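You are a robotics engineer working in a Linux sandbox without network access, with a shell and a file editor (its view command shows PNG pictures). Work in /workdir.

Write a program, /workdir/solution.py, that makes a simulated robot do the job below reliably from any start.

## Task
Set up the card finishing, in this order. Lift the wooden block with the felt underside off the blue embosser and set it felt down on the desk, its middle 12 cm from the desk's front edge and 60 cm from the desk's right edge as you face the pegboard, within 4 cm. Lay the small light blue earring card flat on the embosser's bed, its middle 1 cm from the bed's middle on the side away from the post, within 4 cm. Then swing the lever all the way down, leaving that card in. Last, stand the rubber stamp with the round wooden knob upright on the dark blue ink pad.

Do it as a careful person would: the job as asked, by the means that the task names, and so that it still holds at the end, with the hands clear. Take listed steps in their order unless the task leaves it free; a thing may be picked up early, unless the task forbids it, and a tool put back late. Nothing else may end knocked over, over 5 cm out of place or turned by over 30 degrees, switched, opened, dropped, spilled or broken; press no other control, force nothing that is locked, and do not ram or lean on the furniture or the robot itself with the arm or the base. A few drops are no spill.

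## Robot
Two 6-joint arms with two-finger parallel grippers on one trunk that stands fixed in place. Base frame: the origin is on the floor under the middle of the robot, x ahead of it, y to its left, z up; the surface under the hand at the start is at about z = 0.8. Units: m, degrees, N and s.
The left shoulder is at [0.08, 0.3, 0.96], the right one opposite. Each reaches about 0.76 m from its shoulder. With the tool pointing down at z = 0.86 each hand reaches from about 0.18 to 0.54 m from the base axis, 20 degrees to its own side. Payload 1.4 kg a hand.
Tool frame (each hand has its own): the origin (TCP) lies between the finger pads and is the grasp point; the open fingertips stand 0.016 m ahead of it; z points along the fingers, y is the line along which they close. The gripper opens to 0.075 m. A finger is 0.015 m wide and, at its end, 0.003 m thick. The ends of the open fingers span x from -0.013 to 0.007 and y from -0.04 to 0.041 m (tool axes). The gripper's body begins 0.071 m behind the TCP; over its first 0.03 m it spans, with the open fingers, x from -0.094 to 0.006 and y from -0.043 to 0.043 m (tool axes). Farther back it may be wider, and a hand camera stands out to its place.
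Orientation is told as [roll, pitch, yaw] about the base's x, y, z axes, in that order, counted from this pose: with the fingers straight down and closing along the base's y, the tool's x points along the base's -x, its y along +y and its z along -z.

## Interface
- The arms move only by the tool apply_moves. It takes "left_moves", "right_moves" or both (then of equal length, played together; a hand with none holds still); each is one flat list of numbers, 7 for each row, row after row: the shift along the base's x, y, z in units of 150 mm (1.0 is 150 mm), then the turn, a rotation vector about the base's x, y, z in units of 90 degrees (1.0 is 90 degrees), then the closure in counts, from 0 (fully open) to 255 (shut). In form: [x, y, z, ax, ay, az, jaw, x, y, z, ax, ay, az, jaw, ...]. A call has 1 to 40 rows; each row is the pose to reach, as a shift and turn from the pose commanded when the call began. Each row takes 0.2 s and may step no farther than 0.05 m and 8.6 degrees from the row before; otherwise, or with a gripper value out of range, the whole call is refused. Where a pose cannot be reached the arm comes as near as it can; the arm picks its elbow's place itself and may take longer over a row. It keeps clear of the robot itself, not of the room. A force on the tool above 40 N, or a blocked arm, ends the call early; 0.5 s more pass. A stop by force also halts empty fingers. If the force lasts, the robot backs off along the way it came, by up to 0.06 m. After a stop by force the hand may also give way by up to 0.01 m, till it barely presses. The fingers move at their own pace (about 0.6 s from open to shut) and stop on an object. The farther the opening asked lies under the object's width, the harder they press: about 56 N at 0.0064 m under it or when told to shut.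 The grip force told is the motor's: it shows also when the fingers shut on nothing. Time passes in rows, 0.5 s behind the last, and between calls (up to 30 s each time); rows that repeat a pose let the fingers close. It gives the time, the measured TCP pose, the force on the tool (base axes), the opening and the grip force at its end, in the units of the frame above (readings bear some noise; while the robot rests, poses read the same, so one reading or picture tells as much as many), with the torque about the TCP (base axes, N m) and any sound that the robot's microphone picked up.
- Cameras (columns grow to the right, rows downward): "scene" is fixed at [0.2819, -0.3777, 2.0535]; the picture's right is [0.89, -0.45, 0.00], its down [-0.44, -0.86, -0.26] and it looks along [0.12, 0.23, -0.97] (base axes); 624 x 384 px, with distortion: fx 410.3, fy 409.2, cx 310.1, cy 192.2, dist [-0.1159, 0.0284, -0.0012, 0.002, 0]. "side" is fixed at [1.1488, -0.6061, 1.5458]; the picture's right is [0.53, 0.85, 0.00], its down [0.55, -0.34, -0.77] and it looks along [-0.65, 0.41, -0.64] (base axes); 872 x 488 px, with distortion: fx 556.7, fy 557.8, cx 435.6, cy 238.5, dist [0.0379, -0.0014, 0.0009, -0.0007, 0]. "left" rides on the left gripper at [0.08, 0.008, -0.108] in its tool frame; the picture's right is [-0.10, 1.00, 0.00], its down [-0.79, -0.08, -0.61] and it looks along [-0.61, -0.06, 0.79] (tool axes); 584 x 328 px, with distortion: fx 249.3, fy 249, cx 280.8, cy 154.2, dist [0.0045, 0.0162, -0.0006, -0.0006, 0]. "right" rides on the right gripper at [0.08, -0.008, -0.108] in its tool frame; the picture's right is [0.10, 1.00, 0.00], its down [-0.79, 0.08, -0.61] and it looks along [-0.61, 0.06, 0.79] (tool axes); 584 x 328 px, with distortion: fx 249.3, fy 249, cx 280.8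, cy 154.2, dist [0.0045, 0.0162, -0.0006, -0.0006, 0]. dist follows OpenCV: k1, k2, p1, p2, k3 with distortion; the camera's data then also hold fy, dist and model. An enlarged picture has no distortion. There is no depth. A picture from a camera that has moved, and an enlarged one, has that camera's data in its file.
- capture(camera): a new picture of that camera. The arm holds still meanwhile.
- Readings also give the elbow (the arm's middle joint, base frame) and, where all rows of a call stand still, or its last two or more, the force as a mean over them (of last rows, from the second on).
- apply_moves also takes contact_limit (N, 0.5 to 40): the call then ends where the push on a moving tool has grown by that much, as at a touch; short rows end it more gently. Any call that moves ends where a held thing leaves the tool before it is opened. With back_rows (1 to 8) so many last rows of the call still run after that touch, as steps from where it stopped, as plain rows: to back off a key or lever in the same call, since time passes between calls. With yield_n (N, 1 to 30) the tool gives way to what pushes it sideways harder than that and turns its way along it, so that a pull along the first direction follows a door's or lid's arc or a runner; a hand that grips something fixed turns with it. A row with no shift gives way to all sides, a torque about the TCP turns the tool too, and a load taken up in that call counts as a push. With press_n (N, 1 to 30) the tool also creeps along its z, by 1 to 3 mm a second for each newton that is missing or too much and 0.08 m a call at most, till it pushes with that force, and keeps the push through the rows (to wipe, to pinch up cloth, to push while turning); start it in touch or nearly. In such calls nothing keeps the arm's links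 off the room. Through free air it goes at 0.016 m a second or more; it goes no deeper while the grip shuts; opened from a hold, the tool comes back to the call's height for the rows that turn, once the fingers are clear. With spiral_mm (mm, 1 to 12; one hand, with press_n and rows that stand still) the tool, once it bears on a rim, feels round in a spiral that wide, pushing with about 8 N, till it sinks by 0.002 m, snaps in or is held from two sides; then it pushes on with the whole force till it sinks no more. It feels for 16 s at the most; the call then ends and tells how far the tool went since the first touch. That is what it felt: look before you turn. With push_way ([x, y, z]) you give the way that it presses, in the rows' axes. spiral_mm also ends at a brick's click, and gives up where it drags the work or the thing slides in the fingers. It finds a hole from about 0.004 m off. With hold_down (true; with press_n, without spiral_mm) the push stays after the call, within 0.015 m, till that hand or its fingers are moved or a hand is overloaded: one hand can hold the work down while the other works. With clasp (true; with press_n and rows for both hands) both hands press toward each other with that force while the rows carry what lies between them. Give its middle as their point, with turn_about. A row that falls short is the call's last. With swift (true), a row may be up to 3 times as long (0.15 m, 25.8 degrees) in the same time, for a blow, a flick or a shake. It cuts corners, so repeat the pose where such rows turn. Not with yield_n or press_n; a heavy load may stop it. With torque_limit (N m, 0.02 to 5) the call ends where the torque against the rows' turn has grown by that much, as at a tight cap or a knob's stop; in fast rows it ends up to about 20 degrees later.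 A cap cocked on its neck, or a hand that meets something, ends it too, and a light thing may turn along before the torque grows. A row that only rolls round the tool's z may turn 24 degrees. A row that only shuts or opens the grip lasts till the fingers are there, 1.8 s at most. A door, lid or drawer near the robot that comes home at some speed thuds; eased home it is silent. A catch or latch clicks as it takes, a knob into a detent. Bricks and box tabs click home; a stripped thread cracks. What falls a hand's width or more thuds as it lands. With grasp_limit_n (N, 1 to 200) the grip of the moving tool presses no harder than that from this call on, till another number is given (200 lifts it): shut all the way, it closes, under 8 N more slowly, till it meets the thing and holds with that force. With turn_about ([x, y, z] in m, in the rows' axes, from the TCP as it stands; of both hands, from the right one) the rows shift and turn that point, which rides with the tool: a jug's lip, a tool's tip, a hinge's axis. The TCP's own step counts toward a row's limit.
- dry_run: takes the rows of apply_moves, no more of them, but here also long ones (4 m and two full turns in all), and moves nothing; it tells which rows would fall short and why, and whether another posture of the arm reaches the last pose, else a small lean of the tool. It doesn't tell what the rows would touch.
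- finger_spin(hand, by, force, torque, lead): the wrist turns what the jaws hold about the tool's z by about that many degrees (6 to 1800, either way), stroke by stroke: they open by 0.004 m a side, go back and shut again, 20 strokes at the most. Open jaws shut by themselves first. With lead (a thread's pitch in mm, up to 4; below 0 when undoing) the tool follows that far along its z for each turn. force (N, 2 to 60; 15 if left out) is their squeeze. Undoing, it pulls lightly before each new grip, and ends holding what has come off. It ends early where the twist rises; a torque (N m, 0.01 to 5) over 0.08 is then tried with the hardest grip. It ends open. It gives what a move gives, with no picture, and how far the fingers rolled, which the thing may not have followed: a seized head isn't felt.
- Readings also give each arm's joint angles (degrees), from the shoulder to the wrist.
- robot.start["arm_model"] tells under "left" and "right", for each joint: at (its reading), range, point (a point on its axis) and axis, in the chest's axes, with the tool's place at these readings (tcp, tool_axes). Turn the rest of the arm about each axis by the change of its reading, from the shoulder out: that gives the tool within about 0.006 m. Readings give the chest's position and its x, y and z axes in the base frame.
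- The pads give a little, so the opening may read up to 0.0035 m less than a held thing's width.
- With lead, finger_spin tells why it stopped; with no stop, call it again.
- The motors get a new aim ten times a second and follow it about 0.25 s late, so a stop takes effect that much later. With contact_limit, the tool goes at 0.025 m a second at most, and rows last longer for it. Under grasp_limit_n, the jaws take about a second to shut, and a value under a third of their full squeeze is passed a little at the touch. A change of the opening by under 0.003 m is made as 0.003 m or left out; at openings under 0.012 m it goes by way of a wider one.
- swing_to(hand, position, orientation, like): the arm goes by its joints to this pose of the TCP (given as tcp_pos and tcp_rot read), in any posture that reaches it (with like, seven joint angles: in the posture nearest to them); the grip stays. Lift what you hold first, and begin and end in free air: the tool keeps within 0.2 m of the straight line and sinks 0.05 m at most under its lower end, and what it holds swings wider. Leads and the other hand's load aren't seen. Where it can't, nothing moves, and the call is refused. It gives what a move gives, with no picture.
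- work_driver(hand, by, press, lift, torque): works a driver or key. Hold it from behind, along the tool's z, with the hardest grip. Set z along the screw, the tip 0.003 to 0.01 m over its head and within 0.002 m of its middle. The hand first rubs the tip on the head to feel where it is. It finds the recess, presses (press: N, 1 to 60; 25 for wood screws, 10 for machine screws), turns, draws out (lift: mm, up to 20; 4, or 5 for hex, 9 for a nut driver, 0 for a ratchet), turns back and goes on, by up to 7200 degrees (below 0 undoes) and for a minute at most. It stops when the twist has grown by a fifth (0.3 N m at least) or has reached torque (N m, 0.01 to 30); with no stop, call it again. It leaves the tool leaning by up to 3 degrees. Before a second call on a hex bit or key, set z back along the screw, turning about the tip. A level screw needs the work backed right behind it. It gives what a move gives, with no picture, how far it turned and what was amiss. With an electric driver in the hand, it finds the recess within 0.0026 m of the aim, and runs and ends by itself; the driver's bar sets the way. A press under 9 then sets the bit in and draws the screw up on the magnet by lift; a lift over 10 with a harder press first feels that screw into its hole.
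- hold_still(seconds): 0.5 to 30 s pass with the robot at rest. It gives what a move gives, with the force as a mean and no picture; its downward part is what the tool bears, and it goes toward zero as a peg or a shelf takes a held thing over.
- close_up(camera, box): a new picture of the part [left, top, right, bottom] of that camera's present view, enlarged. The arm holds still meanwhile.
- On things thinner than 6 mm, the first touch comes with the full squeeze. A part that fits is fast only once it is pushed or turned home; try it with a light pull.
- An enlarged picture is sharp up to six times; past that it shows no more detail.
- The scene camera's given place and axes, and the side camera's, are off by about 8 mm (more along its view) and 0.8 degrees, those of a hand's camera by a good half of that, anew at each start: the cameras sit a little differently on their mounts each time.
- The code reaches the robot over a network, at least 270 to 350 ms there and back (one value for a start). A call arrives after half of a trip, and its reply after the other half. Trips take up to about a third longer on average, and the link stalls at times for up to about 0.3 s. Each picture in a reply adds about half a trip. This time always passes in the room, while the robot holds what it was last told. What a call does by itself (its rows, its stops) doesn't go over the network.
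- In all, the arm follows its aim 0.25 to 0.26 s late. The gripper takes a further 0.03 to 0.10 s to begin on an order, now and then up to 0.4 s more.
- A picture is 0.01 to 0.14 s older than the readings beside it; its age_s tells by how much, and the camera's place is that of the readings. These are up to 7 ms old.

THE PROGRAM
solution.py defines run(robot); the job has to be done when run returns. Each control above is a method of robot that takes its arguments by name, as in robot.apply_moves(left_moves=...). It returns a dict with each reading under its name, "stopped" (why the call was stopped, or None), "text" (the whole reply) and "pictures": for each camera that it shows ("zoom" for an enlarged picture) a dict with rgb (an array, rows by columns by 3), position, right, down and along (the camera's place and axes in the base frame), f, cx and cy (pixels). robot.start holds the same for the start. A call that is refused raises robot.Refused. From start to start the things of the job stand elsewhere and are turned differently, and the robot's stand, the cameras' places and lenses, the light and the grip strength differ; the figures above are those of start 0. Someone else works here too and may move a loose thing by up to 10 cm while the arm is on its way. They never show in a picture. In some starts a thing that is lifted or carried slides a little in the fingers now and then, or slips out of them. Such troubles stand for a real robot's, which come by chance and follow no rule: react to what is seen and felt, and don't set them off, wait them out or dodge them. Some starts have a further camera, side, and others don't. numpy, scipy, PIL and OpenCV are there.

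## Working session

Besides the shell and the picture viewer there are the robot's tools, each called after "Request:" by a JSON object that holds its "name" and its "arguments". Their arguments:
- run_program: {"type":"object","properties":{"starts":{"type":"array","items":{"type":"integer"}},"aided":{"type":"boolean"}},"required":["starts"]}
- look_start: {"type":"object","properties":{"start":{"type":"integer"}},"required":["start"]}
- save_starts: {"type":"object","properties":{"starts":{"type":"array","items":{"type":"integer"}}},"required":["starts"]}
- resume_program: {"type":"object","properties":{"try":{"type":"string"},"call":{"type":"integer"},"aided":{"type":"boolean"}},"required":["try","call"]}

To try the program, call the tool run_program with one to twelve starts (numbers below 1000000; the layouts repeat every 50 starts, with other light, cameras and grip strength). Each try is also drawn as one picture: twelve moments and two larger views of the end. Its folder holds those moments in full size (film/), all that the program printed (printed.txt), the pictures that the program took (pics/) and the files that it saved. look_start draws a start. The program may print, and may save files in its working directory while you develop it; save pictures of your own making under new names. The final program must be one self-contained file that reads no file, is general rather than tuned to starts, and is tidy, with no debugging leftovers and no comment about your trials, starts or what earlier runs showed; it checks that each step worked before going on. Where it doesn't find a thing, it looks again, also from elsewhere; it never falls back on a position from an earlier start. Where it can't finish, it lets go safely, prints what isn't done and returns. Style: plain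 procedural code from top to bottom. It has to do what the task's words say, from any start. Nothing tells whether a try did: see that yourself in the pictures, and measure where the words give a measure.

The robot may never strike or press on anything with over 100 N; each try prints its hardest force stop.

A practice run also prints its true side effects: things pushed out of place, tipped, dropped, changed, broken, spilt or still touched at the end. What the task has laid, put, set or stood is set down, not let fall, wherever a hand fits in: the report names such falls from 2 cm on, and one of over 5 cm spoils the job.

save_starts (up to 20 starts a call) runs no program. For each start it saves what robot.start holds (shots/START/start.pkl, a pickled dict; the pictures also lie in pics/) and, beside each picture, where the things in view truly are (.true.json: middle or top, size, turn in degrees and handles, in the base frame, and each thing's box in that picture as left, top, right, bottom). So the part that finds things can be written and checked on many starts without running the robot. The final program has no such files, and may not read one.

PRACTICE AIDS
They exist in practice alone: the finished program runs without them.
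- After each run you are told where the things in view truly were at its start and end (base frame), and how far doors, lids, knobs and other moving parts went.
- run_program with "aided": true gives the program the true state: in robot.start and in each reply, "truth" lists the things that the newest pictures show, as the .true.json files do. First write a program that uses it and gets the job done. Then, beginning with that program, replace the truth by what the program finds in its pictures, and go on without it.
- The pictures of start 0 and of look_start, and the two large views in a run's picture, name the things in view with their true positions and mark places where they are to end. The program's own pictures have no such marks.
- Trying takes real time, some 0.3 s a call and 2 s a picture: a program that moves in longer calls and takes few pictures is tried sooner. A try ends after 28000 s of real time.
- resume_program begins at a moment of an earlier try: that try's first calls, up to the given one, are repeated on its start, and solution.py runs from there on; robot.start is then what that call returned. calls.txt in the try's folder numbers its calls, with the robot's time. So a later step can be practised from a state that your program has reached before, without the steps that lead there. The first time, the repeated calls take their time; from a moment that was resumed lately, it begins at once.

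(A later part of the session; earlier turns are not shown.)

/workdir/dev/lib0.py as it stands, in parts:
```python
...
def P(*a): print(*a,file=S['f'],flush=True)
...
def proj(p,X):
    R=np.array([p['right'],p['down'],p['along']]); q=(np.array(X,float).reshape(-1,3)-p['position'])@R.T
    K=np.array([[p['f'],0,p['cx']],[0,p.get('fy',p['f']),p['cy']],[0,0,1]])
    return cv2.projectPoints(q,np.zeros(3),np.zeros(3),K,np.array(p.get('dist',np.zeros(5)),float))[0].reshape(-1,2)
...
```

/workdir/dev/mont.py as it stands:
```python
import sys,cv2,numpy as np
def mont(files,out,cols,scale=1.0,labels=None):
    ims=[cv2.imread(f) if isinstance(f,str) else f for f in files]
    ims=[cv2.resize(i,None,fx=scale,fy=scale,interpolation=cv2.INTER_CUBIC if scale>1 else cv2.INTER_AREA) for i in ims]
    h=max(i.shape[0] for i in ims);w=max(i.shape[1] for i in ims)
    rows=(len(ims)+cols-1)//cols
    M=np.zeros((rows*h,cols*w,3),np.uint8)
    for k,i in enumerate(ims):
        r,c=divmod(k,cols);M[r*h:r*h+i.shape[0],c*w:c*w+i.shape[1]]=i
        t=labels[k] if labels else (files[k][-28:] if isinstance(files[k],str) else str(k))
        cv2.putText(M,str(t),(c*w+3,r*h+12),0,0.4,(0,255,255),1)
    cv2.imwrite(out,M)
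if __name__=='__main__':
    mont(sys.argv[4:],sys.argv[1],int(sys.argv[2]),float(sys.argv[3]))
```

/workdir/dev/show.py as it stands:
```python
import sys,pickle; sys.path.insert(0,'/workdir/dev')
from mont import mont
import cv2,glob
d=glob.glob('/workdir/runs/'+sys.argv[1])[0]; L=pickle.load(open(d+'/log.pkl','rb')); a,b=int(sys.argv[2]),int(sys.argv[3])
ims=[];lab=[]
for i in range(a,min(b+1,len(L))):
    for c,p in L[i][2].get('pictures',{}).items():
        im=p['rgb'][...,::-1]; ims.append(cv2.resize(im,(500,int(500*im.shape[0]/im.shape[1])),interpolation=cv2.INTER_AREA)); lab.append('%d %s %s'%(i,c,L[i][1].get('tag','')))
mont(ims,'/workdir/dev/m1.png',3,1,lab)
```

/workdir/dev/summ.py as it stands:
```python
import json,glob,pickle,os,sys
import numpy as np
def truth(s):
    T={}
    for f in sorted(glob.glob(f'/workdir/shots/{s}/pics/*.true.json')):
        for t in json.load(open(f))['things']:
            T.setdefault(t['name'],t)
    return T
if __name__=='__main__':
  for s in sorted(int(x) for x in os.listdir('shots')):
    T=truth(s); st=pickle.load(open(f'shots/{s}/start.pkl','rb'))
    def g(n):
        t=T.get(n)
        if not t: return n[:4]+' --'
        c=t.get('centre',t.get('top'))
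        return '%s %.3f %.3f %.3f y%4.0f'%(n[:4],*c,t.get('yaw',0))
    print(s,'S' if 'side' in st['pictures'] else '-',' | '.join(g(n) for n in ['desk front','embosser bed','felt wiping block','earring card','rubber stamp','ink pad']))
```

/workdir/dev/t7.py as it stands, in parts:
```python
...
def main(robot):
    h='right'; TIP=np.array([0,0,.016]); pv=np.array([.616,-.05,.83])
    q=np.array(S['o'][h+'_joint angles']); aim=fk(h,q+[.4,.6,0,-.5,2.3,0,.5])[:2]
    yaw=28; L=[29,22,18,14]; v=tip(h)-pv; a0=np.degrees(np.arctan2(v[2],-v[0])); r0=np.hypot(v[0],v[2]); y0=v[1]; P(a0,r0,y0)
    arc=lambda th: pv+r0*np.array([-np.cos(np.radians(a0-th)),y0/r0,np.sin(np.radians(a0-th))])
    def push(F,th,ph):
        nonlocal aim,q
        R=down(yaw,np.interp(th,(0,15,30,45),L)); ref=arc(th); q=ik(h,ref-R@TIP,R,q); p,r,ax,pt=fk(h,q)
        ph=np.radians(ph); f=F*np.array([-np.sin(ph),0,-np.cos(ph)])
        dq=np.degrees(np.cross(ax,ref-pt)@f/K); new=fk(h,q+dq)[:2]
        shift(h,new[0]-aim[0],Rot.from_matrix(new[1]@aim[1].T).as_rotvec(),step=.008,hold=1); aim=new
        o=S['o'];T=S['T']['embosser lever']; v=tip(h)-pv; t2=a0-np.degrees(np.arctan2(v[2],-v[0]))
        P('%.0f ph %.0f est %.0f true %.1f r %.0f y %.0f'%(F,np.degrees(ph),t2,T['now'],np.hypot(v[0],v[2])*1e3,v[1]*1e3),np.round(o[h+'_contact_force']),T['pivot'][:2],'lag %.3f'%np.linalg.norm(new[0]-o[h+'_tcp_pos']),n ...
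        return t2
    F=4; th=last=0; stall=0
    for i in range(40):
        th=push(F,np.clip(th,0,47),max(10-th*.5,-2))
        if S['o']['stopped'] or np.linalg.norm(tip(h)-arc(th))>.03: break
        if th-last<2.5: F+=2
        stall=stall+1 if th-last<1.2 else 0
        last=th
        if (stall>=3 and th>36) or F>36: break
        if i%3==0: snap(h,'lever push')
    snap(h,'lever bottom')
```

View /workdir/dev/m1.png

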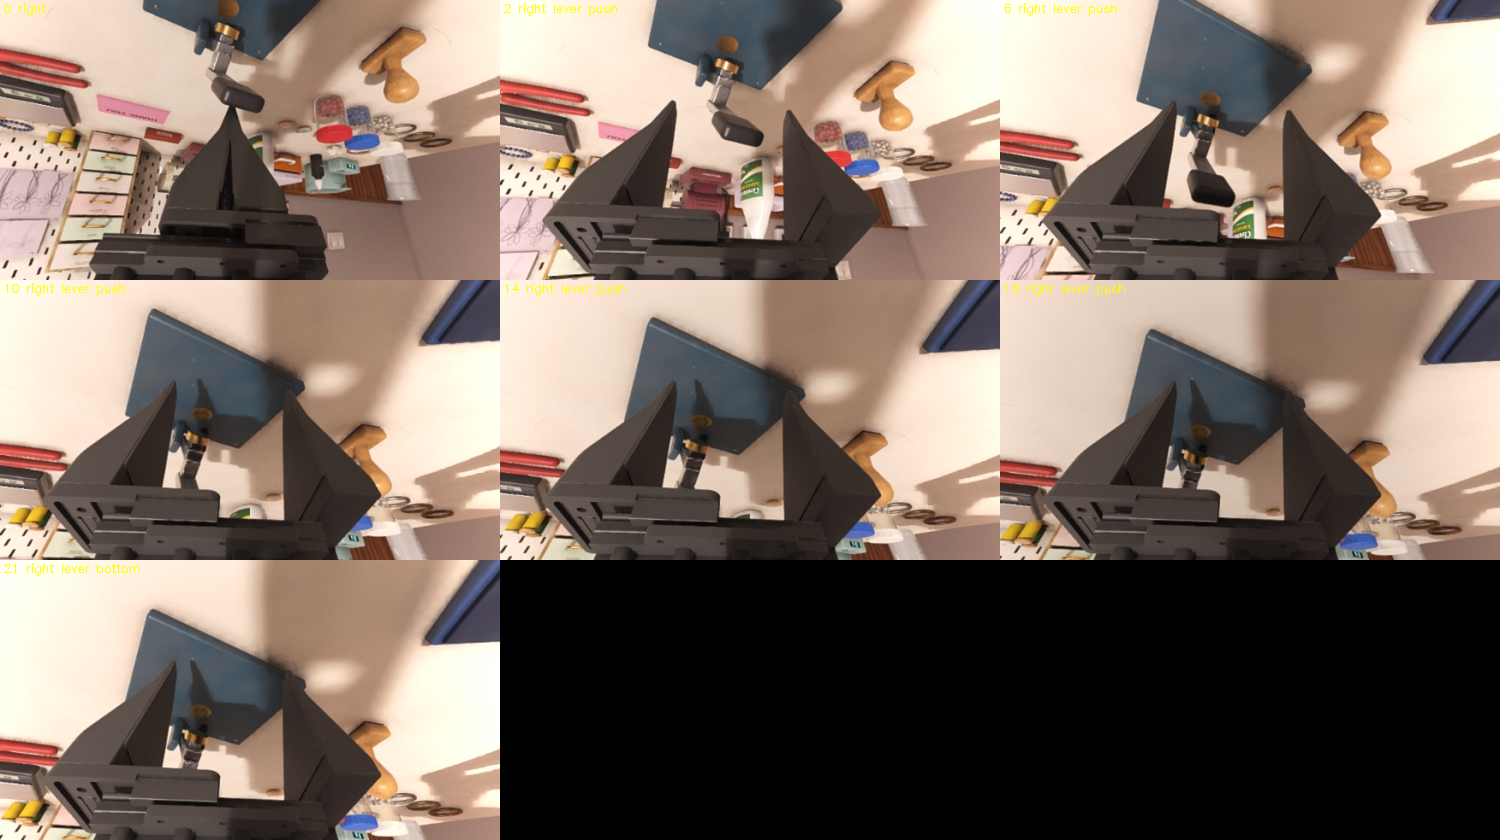

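```bash
cd /workdir; sed -i "s/    h='right'; TIP=np.array(\[0,0,.016\]); pv=np.array(\[.616/    S['jaw']['right']=255\n&/" dev/t7.py; cat dev/lib0.py dev/t2.py dev/t4.py dev/t7.py > solution.py; grep -n "jaw'\]\['right" solution.py
```

```text
188:    S['jaw']['right']=255
```

Request:
{"name": "resume_program", "arguments": {"try": "012_start8", "call": 22, "aided": true}}

```text
start 8: the program ran to its end; ended at 51 s after 14 calls; force stops 0; side effects: embosser was pushed out of place; embosser lever is still touched; picture: runs/014_start8/film.png
truly, at the start (base frame, m): felt wiping block middle [0.545, -0.095, 0.829], turned -90.0 degrees; desk front top [0.48, -0.1, 0.8], turned -90.0 degrees; earring card middle [0.432, -0.2, 0.8], turned -142.0 degrees; embosser bed top [0.56, -0.05, 0.812], turned -90.0 degrees; embosser lever middle [0.584, -0.05, 0.88], turned to -0.0 degrees (shut 0.0, open 45.0); rubber stamp middle [0.542, 0.149, 0.839], turned -165.0 degrees; ink pad middle [0.374, 0.089, 0.807], turned -58.0 degrees; blue jar lid middle [0.665, 0.265, 0.867], turned -90.0 degrees; white jar lid middle [0.665, 0.34, 0.867], turned -90.0 degrees; blue bead jar middle [0.665, 0.265, 0.835], turned -90.0 degrees; white bead jar middle [0.665, 0.34, 0.835], turned -90.0 degrees; red jar lid middle [0.665, 0.19, 0.867], turned -90.0 degrees; red bead jar middle [0.665, 0.19, 0.835], turned -90.0 degrees; card embosser middle [0.565, -0.05, 0.821], turned -90.0 degrees; bangle middle [0.67, 0.43, 0.803], turned -90.0 degrees; wide shallow drawer middle [0.543, -0.089, 0.698], slid to 0.0 (shut 0.0, open 0.36)
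truly, at the end (base frame, m): felt wiping block middle [0.46, -0.301, 0.817], turned -94.0 degrees; desk front top [0.48, -0.1, 0.8], turned -90.0 degrees; earring card middle [0.432, -0.2, 0.8], turned -142.0 degrees; embosser bed top [0.504, -0.051, 0.812], turned -93.0 degrees; embosser lever middle [0.528, -0.053, 0.88], turned to 0.0 degrees (shut 0.0, open 45.0); rubber stamp middle [0.542, 0.149, 0.839], turned -165.0 degrees; ink pad middle [0.374, 0.089, 0.807], turned -58.0 degrees; card embosser middle [0.509, -0.052, 0.821], turned -93.0 degrees; wide shallow drawer middle [0.543, -0.089, 0.698], slid to 0.0 (shut 0.0, open 0.36); blue jar lid middle [0.665, 0.265, 0.867], turned -90.0 degrees; white jar lid middle [0.665, 0.34, 0.867], turned -90.0 degrees; blue bead jar middle [0.665, 0.265, 0.835], turned -90.0 degrees; white bead jar middle [0.665, 0.34, 0.835], turned -90.0 degrees; red jar lid middle [0.665, 0.19, 0.867], turned -90.0 degrees; red bead jar middle [0.665, 0.19, 0.835], turned -90.0 degrees; bangle middle [0.67, 0.43, 0.803], turned -90.0 degrees
truly, parts that move: embosser lever turns from 0 (shut) to 45 (open) degrees: -0 at the start, -0 to 1.2 on the way, 0 at the end; wide shallow drawer slides from 0 (shut) to 360 (open) mm: 0 at the start, 0 to 0 on the way, 0 at the end
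```

```bash
cd /workdir; cat runs/014_start8/log.txt; python3 dev/show.py 014_start8 0 40
```

```text
65.91944282671247 0.11326723388356869 0.0014887940327523788
4 ph 10 est -0 true -0.0 r 112 y 1 [ 1. -0.  3.] [0.616, -0.05] lag 0.024 [ 0  2 -1  4 -1]  
6 ph 10 est -1 true -0.0 r 107 y 1 [6. 1. 4.] [0.616, -0.05] lag 0.036 [ 0  2  0  5 -1]  
8 ph 10 est -1 true -0.0 r 102 y 0 [-1. -2.  2.] [0.616, -0.05] lag 0.047 [ 0  2  1  7 -2]  
10 ph 10 est -1 true -0.0 r 99 y 0 [ 1. -1.  3.] [0.616, -0.05] lag 0.058 [ 1  2  2  8 -2]  
12 ph 10 est -1 true -0.0 r 97 y -1 [ 5. -0.  8.] [0.616, -0.05] lag 0.070 [ 1  3  2 10 -2]  
14 ph 10 est 4 true -0.0 r 90 y -3 [9. 2. 8.] [0.605, -0.051] lag 0.073 [ 1  3  3 10 -2]  
14 ph 8 est 6 true -0.0 r 91 y -3 [ 1. -2.  5.] [0.602, -0.052] lag 0.071 [ 1  3  2 11 -2]  
16 ph 7 est 6 true -0.0 r 91 y -3 [7. 0. 9.] [0.602, -0.052] lag 0.082 [ 1  4  3 11 -2]  
18 ph 7 est 7 true 0.1 r 90 y -4 [ 1. -2.  8.] [0.602, -0.052] lag 0.092 [ 1  4  4 12 -2]  
20 ph 7 est 28 true 1.2 r 84 y -13 [ 2. -3.  8.] [0.573, -0.052] lag 0.071 [ 1  4  1 10 -2]  
```

View /workdir/dev/m1.png

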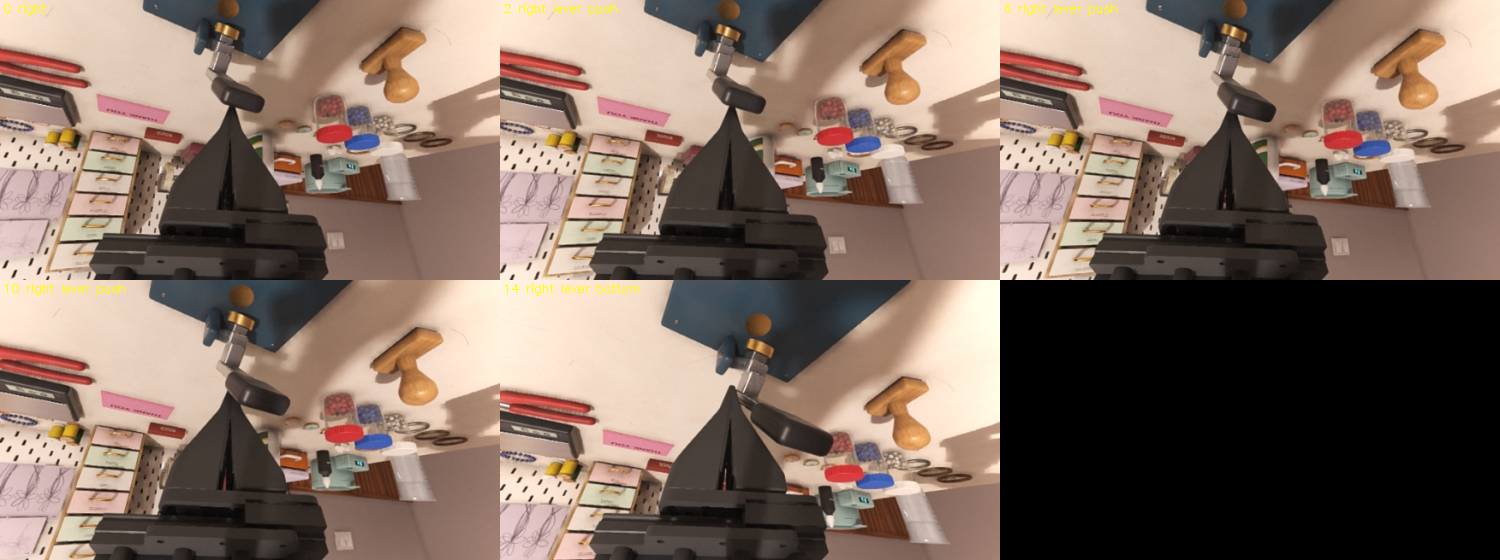

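```bash
cd /workdir; cat > dev/data.py <<'E'
import pickle,glob,numpy as np
def pictures(runs=('005_start0','006_start22','007_start2','007_start3','007_start10','007_start35','012_start2','012_start8','012_start35')):
    for r in runs:
        L=pickle.load(open(f'/workdir/runs/{r}/log.pkl','rb')); T={}; now={}
        for i,(n,k,o) in enumerate(L):
            T.update({t['name']:t for t in o.get('truth') or []}); now.update(o)
            for c,p in (o.get('pictures') or {}).items():
                yield r,i,c,k.get('tag',''),p,dict(T),dict(now),L[0][2]
E
python3 - <<'E'
import sys; sys.path.insert(0,'/workdir/dev')
from data import *; from lib0 import proj; from mont import mont; import cv2,collections
C=collections.Counter(); ims=[];lab=[]
for r,i,c,tag,p,T,now,st in pictures():
    C[c,tag]+=1
    for t,n,rad in (('block','felt wiping block',.055),('stamp','rubber stamp',.06),('pad','ink pad',.06)):
        if tag==t and r[:3]=='007' and sum(l.startswith(t+r[3:]+' ') for l in lab)<(1 if t=='pad' else 2) and r in('007_start2','007_start35','007_start10'):
            X=np.array(T[n]['centre']); u=proj(p,X)[0]; h=rad*p['f']/np.linalg.norm(X-p['position'])*1.2
            M=np.array([[h/125,0,u[0]-h],[0,h/125,u[1]-h]]); ims.append(cv2.warpAffine(p['rgb'][...,::-1],M,(250,250),flags=cv2.WARP_INVERSE_MAP|cv2.INTER_CUBIC)); lab.append(t+r[3:]+' %d'%i)
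print(C); mont(ims,'/workdir/dev/m1.png',6,1,lab)
E
```

```text
Counter({('right', 'block'): 28, ('scene', ''): 23, ('right', ''): 17, ('right', 'block held'): 16, ('right', 'card'): 14, ('right', 'lever'): 14, ('right', 'bed'): 13, ('left', 'stamp'): 12, ('right', 'card pressed'): 10, ('left', ''): 9, ('side', ''): 9, ('right', 'corner'): 5, ('zoom', 'over'): 5, ('zoom', ''): 4, ('right', 'card side'): 4, ('right', 'edge'): 4, ('left', 'pad'): 4, ('left', 'stamp held'): 4, ('left', 'pad held'): 4, ('left', 'lever'): 4, ('left', 'stamp on pad'): 3, ('left', 'lever push'): 3, ('right', 'card held'): 2, ('left', 'lever bottom'): 2, ('left', 'after'): 2, ('right', 'lever push'): 2, ('right', 'lever bottom'): 1, ('right', 'after'): 1})
```

View /workdir/dev/m1.png

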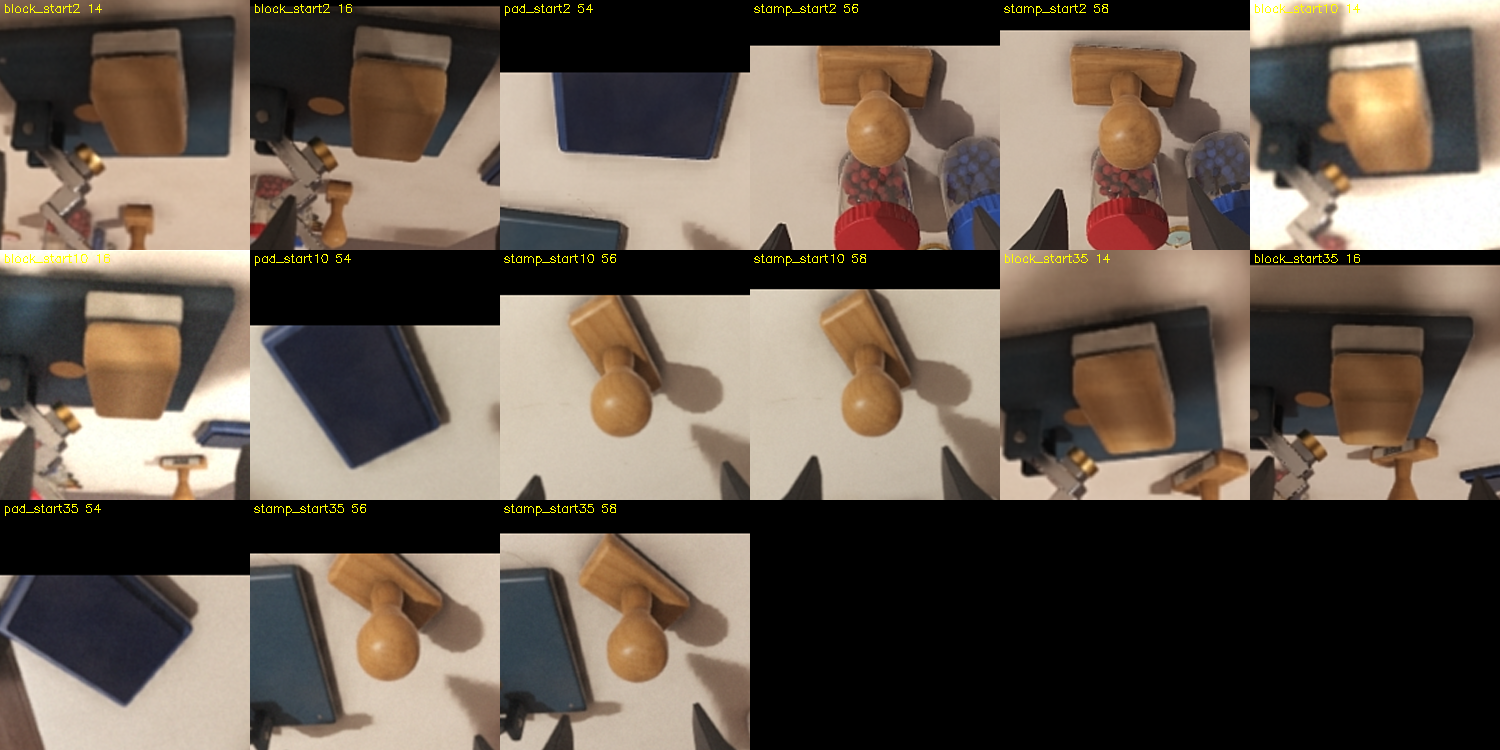

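```bash
mkdir -p /workdir/src; cd /workdir; cat > src/a_head.py <<'E'
"""Card finishing: block off the embosser, card in, lever down, stamp onto the ink pad.

The fixed camera gives the layout. The arms are soft and their readings are off by
up to some centimetres, so each grasp and push is aimed with that hand's own camera.
Lengths are in metres and angles in degrees.
"""
import itertools

import cv2
import numpy as np
from scipy.optimize import least_squares
from scipy.spatial.transform import Rotation

DESK_Z = 0.8
UP = np.array([0.0, 0.0, 1.0])
TIP = np.array([0.0, 0.0, 0.016])      # the fingertips in the tool frame
OPEN = 0.075

robot = None
now = {}        # the latest readings
aim = {}        # per hand: the commanded position and orientation
jaw = {}        # per hand: the commanded opening
white = {}      # per camera: the logarithm of the desk's colour
mount = {}      # per hand: how far its camera sits from the given place (tool frame)
world = {}      # where the desk's edges and the things were last seen


# ---------------------------------------------------------------- geometry

def turn(vector):
    """Rotation matrix of a rotation vector."""
    return Rotation.from_rotvec(np.asarray(vector, float), degrees=True).as_matrix()


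def turn_vector(matrix):
    return Rotation.from_matrix(matrix).as_rotvec(degrees=True)


def heading(yaw):
    return np.array([np.cos(np.radians(yaw)), np.sin(np.radians(yaw)), 0.0])


def half_turn(angle):
    """The same line's angle between -90 and 90."""
    return (angle + 90) % 180 - 90


def apart(a, b):
    """Horizontal distance."""
    return float(np.hypot(a[0] - b[0], a[1] - b[1]))


def at_height(point, z):
    return np.array([point[0], point[1], z])


def pose(hand):
    """Measured position and orientation of the tool."""
    rot = Rotation.from_euler('xyz', now[hand + '_tcp_rot'], degrees=True).as_matrix()
    return np.array(now[hand + '_tcp_pos']), rot @ np.diag([-1.0, 1.0, -1.0])


def rounded_box(size, centre, radius=0.0, pitch=0.0):
    """Points that span a box with rounded edges."""
    corners = np.array(list(itertools.product((-1, 1), repeat=3))) * (np.array(size) / 2 - radius)
    if radius:
        ways = np.array([w for w in itertools.product(range(-2, 3), repeat=3) if any(w)], float)
        ways /= np.linalg.norm(ways, axis=1, keepdims=True)
        corners = (corners[:, None] + radius * ways).reshape(-1, 3)
    return np.unique(corners.round(5), axis=0) @ turn([0, pitch, 0]).T + centre


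# The embosser's frame: origin under the middle of its plate, x toward the post.
BED_Z = 0.012
HANDLE = rounded_box((0.032, 0.030, 0.011), (-0.0062, 0, 0.1215), 0.003, 50)

# Each thing as convex parts with their colours, standing on z = 0, long side along x.
SHAPES = {
    'card': [('light blue', rounded_box((0.060, 0.045, 0.001), (0, 0, 0.0005)))],
    'block': [('wood', rounded_box((0.070, 0.040, 0.023), (0, 0, 0.0225), 0.004))],
    'pad': [('dark blue', rounded_box((0.085, 0.060, 0.014), (0, 0, 0.007), 0.002))],
    'stamp': [('wood', rounded_box((0.062, 0.032, 0.016), (0, 0, 0.013), 0.002)),
              ('wood', rounded_box((0.030, 0.030, 0.030), (0, 0, 0.063), 0.015)),
              ('wood', rounded_box((0.014, 0.014, 0.050), (0, 0, 0.038), 0.007))],
    'embosser': [('blue', rounded_box((0.130, 0.144, BED_Z), (0, 0, BED_Z / 2), 0.002)),
                 ('black', HANDLE)],
}

# A finger's cross sections: z, its reach along -x, its thickness (tool frame).
FINGER = [(0.016, -0.006, 0.003), (0.0, -0.017, 0.007), (-0.033, -0.044, 0.022), (-0.06, -0.095, 0.03)]


E
cat > src/c_vision.py <<'E'
# ---------------------------------------------------------------- pictures

def project(picture, points):
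    """Pixels of points in the base frame; far outside the picture where they can't be seen."""
    axes = np.array([picture['right'], picture['down'], picture['along']])
    local = (points - np.array(picture['position'])) @ axes.T
    depth = np.maximum(local[..., 2], 1e-3)
    x, y = np.clip(local[..., 0] / depth, -2, 2), np.clip(local[..., 1] / depth, -2, 2)
    k1, k2, p1, p2, k3 = picture.get('dist', np.zeros(5))
    r2 = x * x + y * y
    radial = np.where(r2 < 2.2, 1 + r2 * (k1 + r2 * (k2 + r2 * k3)), 3)
    u = x * radial + 2 * p1 * x * y + p2 * (r2 + 2 * x * x)
    v = y * radial + 2 * p2 * x * y + p1 * (r2 + 2 * y * y)
    return np.stack([picture['f'] * u + picture['cx'],
                     picture.get('fy', picture['f']) * v + picture['cy']], axis=-1)


def sample(image, pixels):
    return cv2.remap(image, pixels.astype(np.float32), None, cv2.INTER_LINEAR)


def fill(shape, outlines):
    """Mask of the convex hulls of some sets of pixels."""
    mask = np.zeros(shape[:2], np.uint8)
    for pixels in outlines:
        hull = cv2.convexHull(np.round(pixels * 16).astype(np.int32))
        cv2.fillConvexPoly(mask, hull, 1, shift=4)
    return mask


def ramp(value, zero, one):
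    return np.clip((value - zero) / (one - zero), 0, 1)


def desk_colour(rgb):
    """The desk is the brightest large area of a picture."""
    image = cv2.GaussianBlur(rgb.astype(np.float32), (0, 0), 1.0)
    grey = image.mean(axis=2)
    bright = grey >= np.percentile(grey, 75)
    usable = (grey > 0.75 * np.percentile(grey, 85)) & (image.max(axis=2) < 250)
    colour = np.median(np.log(image[usable if usable.sum() > 500 else bright] + 8), axis=0)
    return colour - colour.mean() + np.log(np.median(grey[bright]) + 8)


def finger_outlines(picture, hand, sections):
    position, rot = pose(hand)
    half = max(now[hand + '_finger_gap'], 0) / 2
    outlines = []
    for side in (-1, 1):
        points = [(x, side * (half + y), z) for z, back, thickness in sections
                  for x in (0.005, back) for y in (0, thickness)]
        outlines.append(project(picture, position + np.array(points) @ rot.T))
    return outlines


def measure_mount(picture, hand):
    """Where the hand's camera really sits, from where it sees the two fingertips."""
    shifts, tips = [], []
    for outline in finger_outlines(picture, hand, FINGER[:2]):
        inside = fill(picture['light'].shape, [outline])
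        ring = cv2.dilate(inside, np.ones((7, 7), np.uint8)) - inside
        ring[int(outline[4:, 1].min()):] = 0
        left, top, width, height = cv2.boundingRect(inside + ring)
        kernel = (ring / ring.sum() - inside / inside.sum())[top:top + height, left:left + width]
        window = ramp(picture['light'], -1.2, -0.5)[top - 22:top + height + 22, left - 22:left + width + 22]
        _, best, _, place = cv2.minMaxLoc(cv2.matchTemplate(window, kernel.astype(np.float32), cv2.TM_CCORR))
        if best < 0.6:
            return None
        shifts.append(np.array(place) - 22)
        tips.append(outline[:4].mean(axis=0))
    if np.abs(shifts[0] - shifts[1]).max() > 12:
        return None
    position, rot = pose(hand)
    points = position + (TIP + np.outer([-1, 1], [0, now[hand + '_finger_gap'] / 2 + 0.0015, 0])) @ rot.T
    target = project(picture, points) + shifts
    return least_squares(lambda d: np.r_[(project(picture, points - rot @ d) - target).ravel(), d / 0.006],
                         np.zeros(3), x_scale=0.001).x


def read_colours(picture, camera):
    """Adds to a picture how well each pixel matches each colour, and which pixels show the room."""
    picture = dict(picture, camera=camera)
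    image = cv2.GaussianBlur(picture['rgb'].astype(np.float32), (0, 0), 0.9)
    red, green, blue = np.moveaxis(np.log(image + 8) - white[camera].astype(np.float32), 2, 0)
    light = picture['light'] = (red + green + blue) / 3
    picture['tone'] = np.sqrt(image)
    bluish = ramp(blue - red, 0.0, 0.13) * ramp(blue - red, 1.0, 0.8) * (image[..., 0] < 248)
    picture['light blue'] = bluish * ramp(light, -1.5, -1.2)
    picture['blue'] = ramp(blue - red, -0.05, 0.08) * ramp(light, -0.25, -0.5)
    picture['dark blue'] = bluish * ramp(light, -0.5, -0.8) * ramp(blue - green, 0.1, 0.22)
    picture['wood'] = ramp(red - blue, 0.28, 0.45) * ramp(green - blue, 0.08, 0.2) * ramp(red - green, 0.03, 0.1)
    picture['black'] = ramp(light, -0.6, -1.0) * ramp(green - red, 0.12, 0.04) * ramp(red - blue, 0.4, 0.25)
    picture['free'] = np.ones(light.shape, np.float32)
    if camera in ('left', 'right'):
        if mount.get(camera) is None and now[camera + '_finger_gap'] > 0.03:
            mount[camera] = measure_mount(picture, camera)
        picture['tcp'], rot = pose(camera)
        if mount.get(camera) is not None:
            picture['position'] = picture['position'] + rot @ mount[camera]
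        fingers = fill(light.shape, finger_outlines(picture, camera, FINGER))
        fingers[int(0.72 * len(fingers)):] = 1
        picture['free'] -= cv2.dilate(fingers, np.ones((9, 9), np.uint8))
    return picture


def top_view(picture, image, xs, ys, z):
    """An image as seen from above on the level z; rows go along x and columns along y."""
    x, y = np.meshgrid(xs, ys, indexing='ij')
    return sample(image, project(picture, np.dstack([x, y, np.full(x.shape, z)])))


def search(picture, name, near, reach, yaws):
    """Best place and turn of a thing's outline around a point, and its score from 0 to 1."""
    colour = SHAPES[name][0][0]
    parts = [points for part_colour, points in SHAPES[name] if part_colour == colour]
    cell, eye = 0.002, np.array(picture['position'])
    level = near[2] + parts[0][:, 2].max()
    templates = []
    for yaw in yaws:
        rays = [near + points @ turn([0, 0, yaw]).T - eye for points in parts]
        templates.append([(eye + ray * ((level - eye[2]) / np.minimum(ray[:, 2:], -0.02)) - near)[:, 1::-1] / cell
                          for ray in rays])
    half = int(min(max(np.abs(part).max() for template in templates for part in template), 90)) + 6
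    steps = int(reach / cell)
    offsets = np.arange(-half - steps, half + steps + 1) * cell
    view = top_view(picture, (picture[colour] - 0.5) * picture['free'], near[0] + offsets, near[1] + offsets, level)
    best = (-1, near, 0)
    for yaw, template in zip(yaws, templates):
        inside = fill((2 * half + 1,) * 2, [part + half for part in template])
        ring = cv2.dilate(inside, np.ones((9, 9), np.uint8)) - inside
        kernel = (inside / inside.sum() - ring / max(ring.sum(), 1)).astype(np.float32)
        _, score, _, (column, row) = cv2.minMaxLoc(cv2.matchTemplate(view, kernel, cv2.TM_CCORR))
        if score > best[0]:
            best = (score, near + cell * np.array([row - steps, column - steps, 0]), yaw)
    return best


def outline_points(picture, parts, place):
    """Points along the visible outline of the parts: in the thing's frame, their outward ways, their colours."""
    hulls = []
    for _, points in parts:
        pixels = project(picture, place(points)).astype(np.float32)
        order = cv2.convexHull(pixels, returnPoints=False).ravel()
        hulls.append((points[order], pixels[order]))
    points, normals, colours = [], [], []
    for index, (corners, pixels) in enumerate(hulls):
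        sides = np.roll(pixels, -1, axis=0) - pixels
        lengths = np.linalg.norm(sides, axis=1)
        ends = np.cumsum(lengths)
        for distance in (np.arange(64) + 0.5) / 64 * ends[-1]:
            i = np.searchsorted(ends, distance)
            share = 1 - (ends[i] - distance) / lengths[i]
            pixel = tuple(map(float, pixels[i] + share * sides[i]))
            if all(cv2.pointPolygonTest(other, pixel, True) < -2 for _, other in hulls[index + 1:]) and all(
                    cv2.pointPolygonTest(other, pixel, True) < -2
                    for (colour, _), (_, other) in zip(parts, hulls[:index]) if colour == parts[index][0]):
                points.append(corners[i] + share * (corners[(i + 1) % len(corners)] - corners[i]))
                normals.append(np.array([sides[i, 1], -sides[i, 0]]) / lengths[i])
                colours.append(parts[index][0])
    return np.array(points), np.array(normals), np.array(colours)


def fit(picture, parts, start, yaw, height_doubt):
    """Fits a thing's outline to the picture's edges.

    A hand's camera is also allowed a tilt about the tool, so that the result is
    the thing's true offset from the tool, added to the tool's reading.
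    """
    centre = picture.get('tcp', start)
    doubt = np.array([1, 1, height_doubt, 90, 3.5, 3.5, 0.6] if 'tcp' in picture
                     else [1, 1, 1e-4, 90, 0.01, 0.01, 1.0])
    first = np.r_[start, yaw, 0, 0, 0]

    def place(points, state):
        return centre + (state[:3] + points @ turn([0, 0, state[3]]).T - centre) @ turn([*state[4:6], 0]).T

    state = first
    per_metre = picture['f'] / np.linalg.norm(start - picture['position'])
    for window in (0.009, 0.006, 0.004, 0.0025, 0.0025):
        points, normals, colours = outline_points(picture, parts, lambda p: place(p, state))
        pixels = project(picture, place(points, state))
        span = max(3, int(window * per_metre))
        steps = np.arange(-span - 3, span + 4)
        across = pixels[:, None] + steps[:, None] * normals[:, None]
        tone = sample(picture['tone'], across)
        match = sum(sample(picture[c], across) * (colours == c)[:, None] for c in set(colours))
        free = sample(picture['free'], across)
        drop = np.clip(match[:, :-6] - match[:, 6:], 0, 1) * (free[:, :-6] * free[:, 6:] > 0.99)
        edge = np.linalg.norm(tone[:, 4:-2] - tone[:, 2:-4], axis=2)
        strength = drop * np.sqrt(edge) * np.exp(-0.5 * (steps[3:-3] / span) ** 2)
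        peak = strength.argmax(axis=1)
        good = drop[np.arange(len(peak)), peak] > 0.3
        if good.sum() < 12:
            return None
        weight = edge ** 3 * (np.abs(np.arange(2 * span + 1) - peak[:, None]) <= 2) + 1e-9
        edges = pixels + normals * ((weight * steps[3:-3]).sum(axis=1) / weight.sum(axis=1))[:, None]

        def misses(trial):
            return ((project(picture, place(points, trial)) - edges) * normals).sum(axis=1)[good] + trial[6]

        def cost(trial):
            miss = misses(trial) / (span / 3)
            return np.r_[0.6 * np.sign(miss) * np.sqrt(np.log1p(miss ** 2)), (trial - first) / doubt]

        state = least_squares(cost, state, x_scale=[1e-3] * 3 + [1] * 4, max_nfev=12).x
    agreeing = np.sum(np.abs(misses(state)) < max(1.5, 0.0012 * per_metre))
    visible = max(np.sum(free[:, span + 3] > 0.99), 1)
    return dict(at=state[:3], yaw=state[3], tilt=state[4:6], bias=state[6],
                agree=agreeing / visible, visible=visible / len(points))


E
cat > dev/vis.py <<'E'
import sys; sys.path.insert(0,'/workdir/dev')
for f in ('a_head','c_vision'): exec(open(f'/workdir/src/{f}.py').read())
import pickle,time
from mont import mont
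from summ import truth
from data import pictures
np.set_printoptions(precision=1,suppress=True,linewidth=200)
NAMES={'card':'earring card','block':'felt wiping block','pad':'ink pad','stamp':'rubber stamp','embosser':'card embosser'}
def true_pose(T,n):
    t=T[NAMES[n]]; return np.r_[t['centre'][:2],t['foot_top_z'][0]], t['yaw']+(90 if n in('card','embosser') else 0)
def begin(st):
    mount.clear(); now.clear(); now.update(st)
    for c,p in st['pictures'].items(): white[c]=desk_colour(p['rgb'])
    return {c:read_colours(p,c) for c,p in st['pictures'].items()}
def draw(p,parts,r,size=250,rad=None,key=None):
    c=p.get('tcp',r['at']); pl=lambda X:c+(r['at']+X@turn([0,0,r['yaw']]).T-c)@turn([*r.get('tilt',(0,0)),0]).T
    U=[project(p,pl(x)) for _,x in parts]; A=np.vstack(U); u=(A.max(0)+A.min(0))/2; h=rad or (A.max(0)-A.min(0)).max()*.65; s=h/(size/2)
    src=(255*(p['rgb'][...,::-1]/255.)**.75).astype(np.uint8) if key is None else np.dstack([(p[key]*255).astype(np.uint8)]*3)
    im=cv2.warpAffine(src,np.array([[s,0,u[0]-h],[0,s,u[1]-h]]),(size,size),flags=cv2.WARP_INVERSE_MAP|cv2.INTER_CUBIC)
    for x in U: cv2.polylines(im,[cv2.convexHull(((x-u+h)/s*8).astype(np.int32))],True,(0,255,0),1,cv2.LINE_AA,3)
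    return im
E
cat > dev/e1.py <<'E'
exec(open('/workdir/dev/vis.py').read())
ims=[];M=[]
for s in range(40):
    st=pickle.load(open(f'/workdir/shots/{s}/start.pkl','rb')); P=begin(st)
    for h in('left','right'):
        m=mount[h]; M.append(m if m is not None else [np.nan]*3)
        if s<9 or m is None:
            im=(255*(P[h]['rgb'][90:250,120:440,::-1]/255.)**.6).astype(np.uint8).copy()
            for o in finger_outlines(P[h],h,FINGER[:2])+finger_outlines(P[h],h,FINGER): cv2.polylines(im,[cv2.convexHull(((o-[120,90])*8).astype(np.int32))],True,(0,255,0) if m is not None else (0,0,255),1,cv2.LINE_AA,3)
            ims.append(im)
M=np.array(M)*1e3; print(np.isnan(M[:,0]).sum(),np.nanmean(M[::2],0),np.nanmean(M[1::2],0),np.nanstd(M,0),np.nanmax(abs(M),0))
mont(ims[:25],'/workdir/dev/m1.png',5)
E
python3 dev/e1.py
```

```text
20 [-1.6  0.   1.8] [-1.5  0.   1.3] [4.2 3.2 3.7] [13.7  8.   9.4]
```

View /workdir/dev/m1.png

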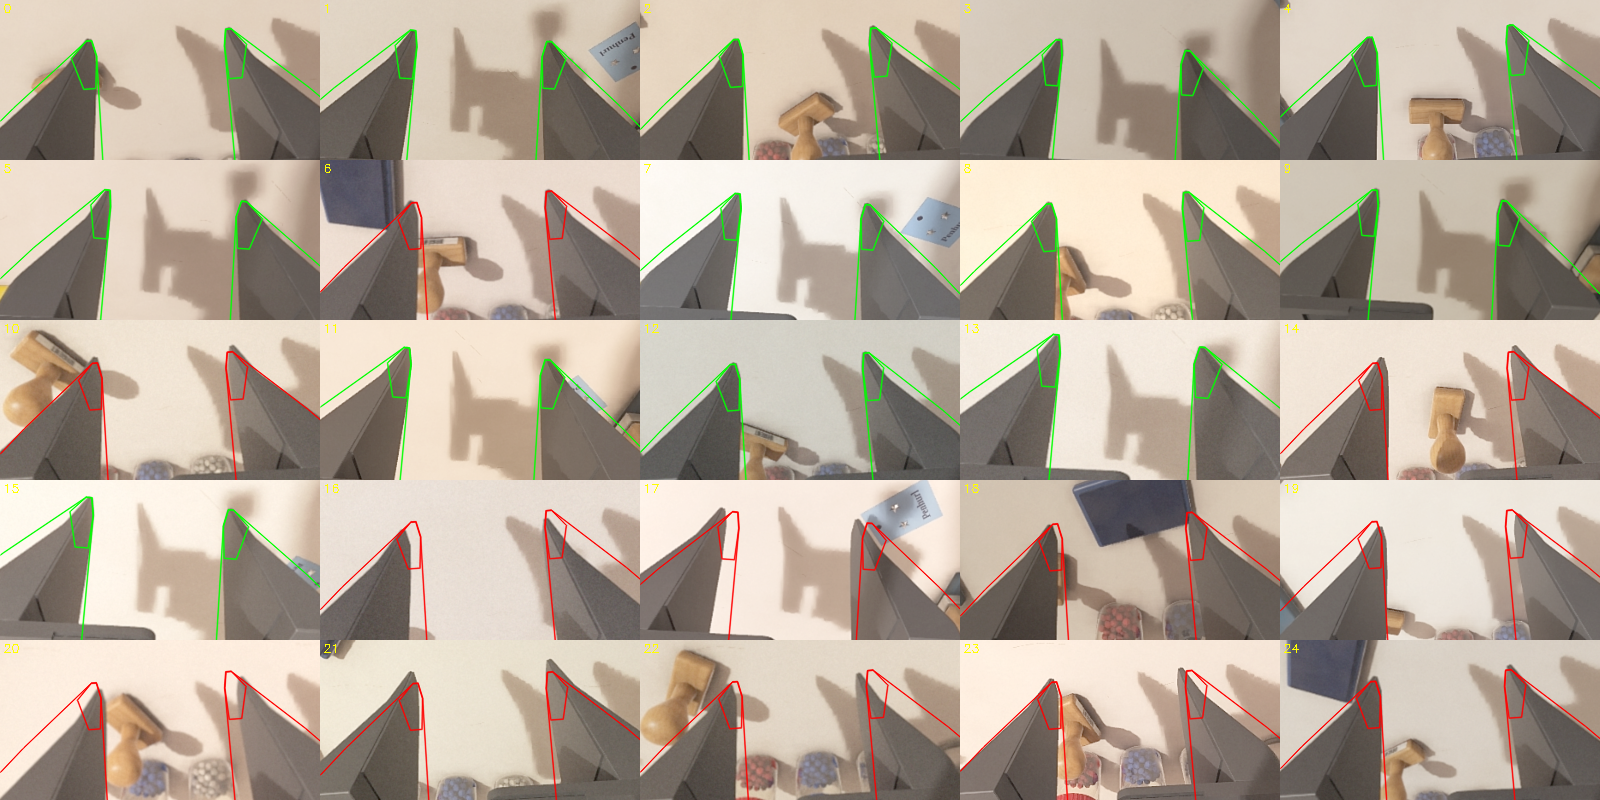

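```bash
cd /workdir; python3 - <<'E'
s=open('src/c_vision.py').read()
a=s.index('def measure_mount'); b=s.index('def read_colours')
s=s[:a]+'''def measure_mount(picture, hand):
    """Where the hand's camera really sits, from where it sees the two fingertips."""
    grid = np.array(list(itertools.product(np.arange(-22, 22.5, 0.5), repeat=2)))
    position, rot = pose(hand)
    shifts = []
    for finger in finger_parts(hand, FINGER[:2]):
        points, normals, _ = outline_points(picture, [('black', finger)], lambda p: position + p @ rot.T)
        pixels = project(picture, position + points @ rot.T)
        near_tip = pixels[:, 1] < pixels[:, 1].min() + 22
        pixels, normals = pixels[near_tip] + grid[:, None], 1.5 * normals[near_tip]
        contrast = sample(picture['tone'], pixels + normals) / (sample(picture['tone'], pixels - normals) + 0.1)
        score = np.tanh(np.log(contrast.mean(axis=2) + 0.01) / 0.25).mean(axis=1)
        if score.max() < 0.5:
            return None
        shifts.append(grid[score.argmax()])
    if np.abs(shifts[0] - shifts[1]).max() > 12:
        return None
    tips = position + np.array([part.mean(axis=0) for part in finger_parts(hand, FINGER[:2])]) @ rot.T
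    target = project(picture, tips) + shifts
    return least_squares(lambda d: np.r_[(project(picture, tips - rot @ d) - target).ravel(), d / 0.006],
                         np.zeros(3), x_scale=0.001).x


'''+s[b:]
a=s.index('def finger_outlines'); b=s.index('def measure_mount')
s=s[:a]+'''def finger_parts(hand, sections):
    """The two fingers as they stand now, in the tool frame."""
    half = max(now[hand + '_finger_gap'], 0) / 2
    return [np.array([(x, side * (half + y), z) for z, back, thickness in sections
                      for x in (0.006, back) for y in (0, thickness)]) for side in (-1, 1)]


'''+s[b:]
s=s.replace("fingers = fill(light.shape, finger_outlines(picture, camera, FINGER))","fingers = fill(light.shape, [project(picture, picture['tcp'] + part @ rot.T)\n                                     for part in finger_parts(camera, FINGER)])")
open('src/c_vision.py','w').write(s)
E
cat > dev/e1.py <<'E'
exec(open('/workdir/dev/vis.py').read())
ims=[];M=[]
for s in range(40):
    st=pickle.load(open(f'/workdir/shots/{s}/start.pkl','rb')); P=begin(st)
    for h in('left','right'):
        m=mount[h]; M.append(m if m is not None else [np.nan]*3); p,R=pose(h)
        im=(255*(P[h]['rgb'][95:185,170:390,::-1]/255.)**.6).astype(np.uint8).copy()
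        for o in finger_parts(h,FINGER[:2]): cv2.polylines(im,[cv2.convexHull(((project(P[h],p+o@R.T)-[170,95])*8).astype(np.int32))],True,(0,255,0) if m is not None else (0,0,255),1,cv2.LINE_AA,3)
        ims.append(im)
M=np.array(M)*1e3; print(np.isnan(M[:,0]).sum(),np.nanmean(M[::2],0),np.nanmean(M[1::2],0),np.nanstd(M,0),np.nanmax(abs(M),0))
mont(ims,'/workdir/dev/m1.png',8,.9)
E
python3 dev/e1.py
```

```text
5 [0.2 0.2 0.8] [0.4 0.1 0.2] [4.2 3.2 3.5] [11.7  8.3  8.8]
```

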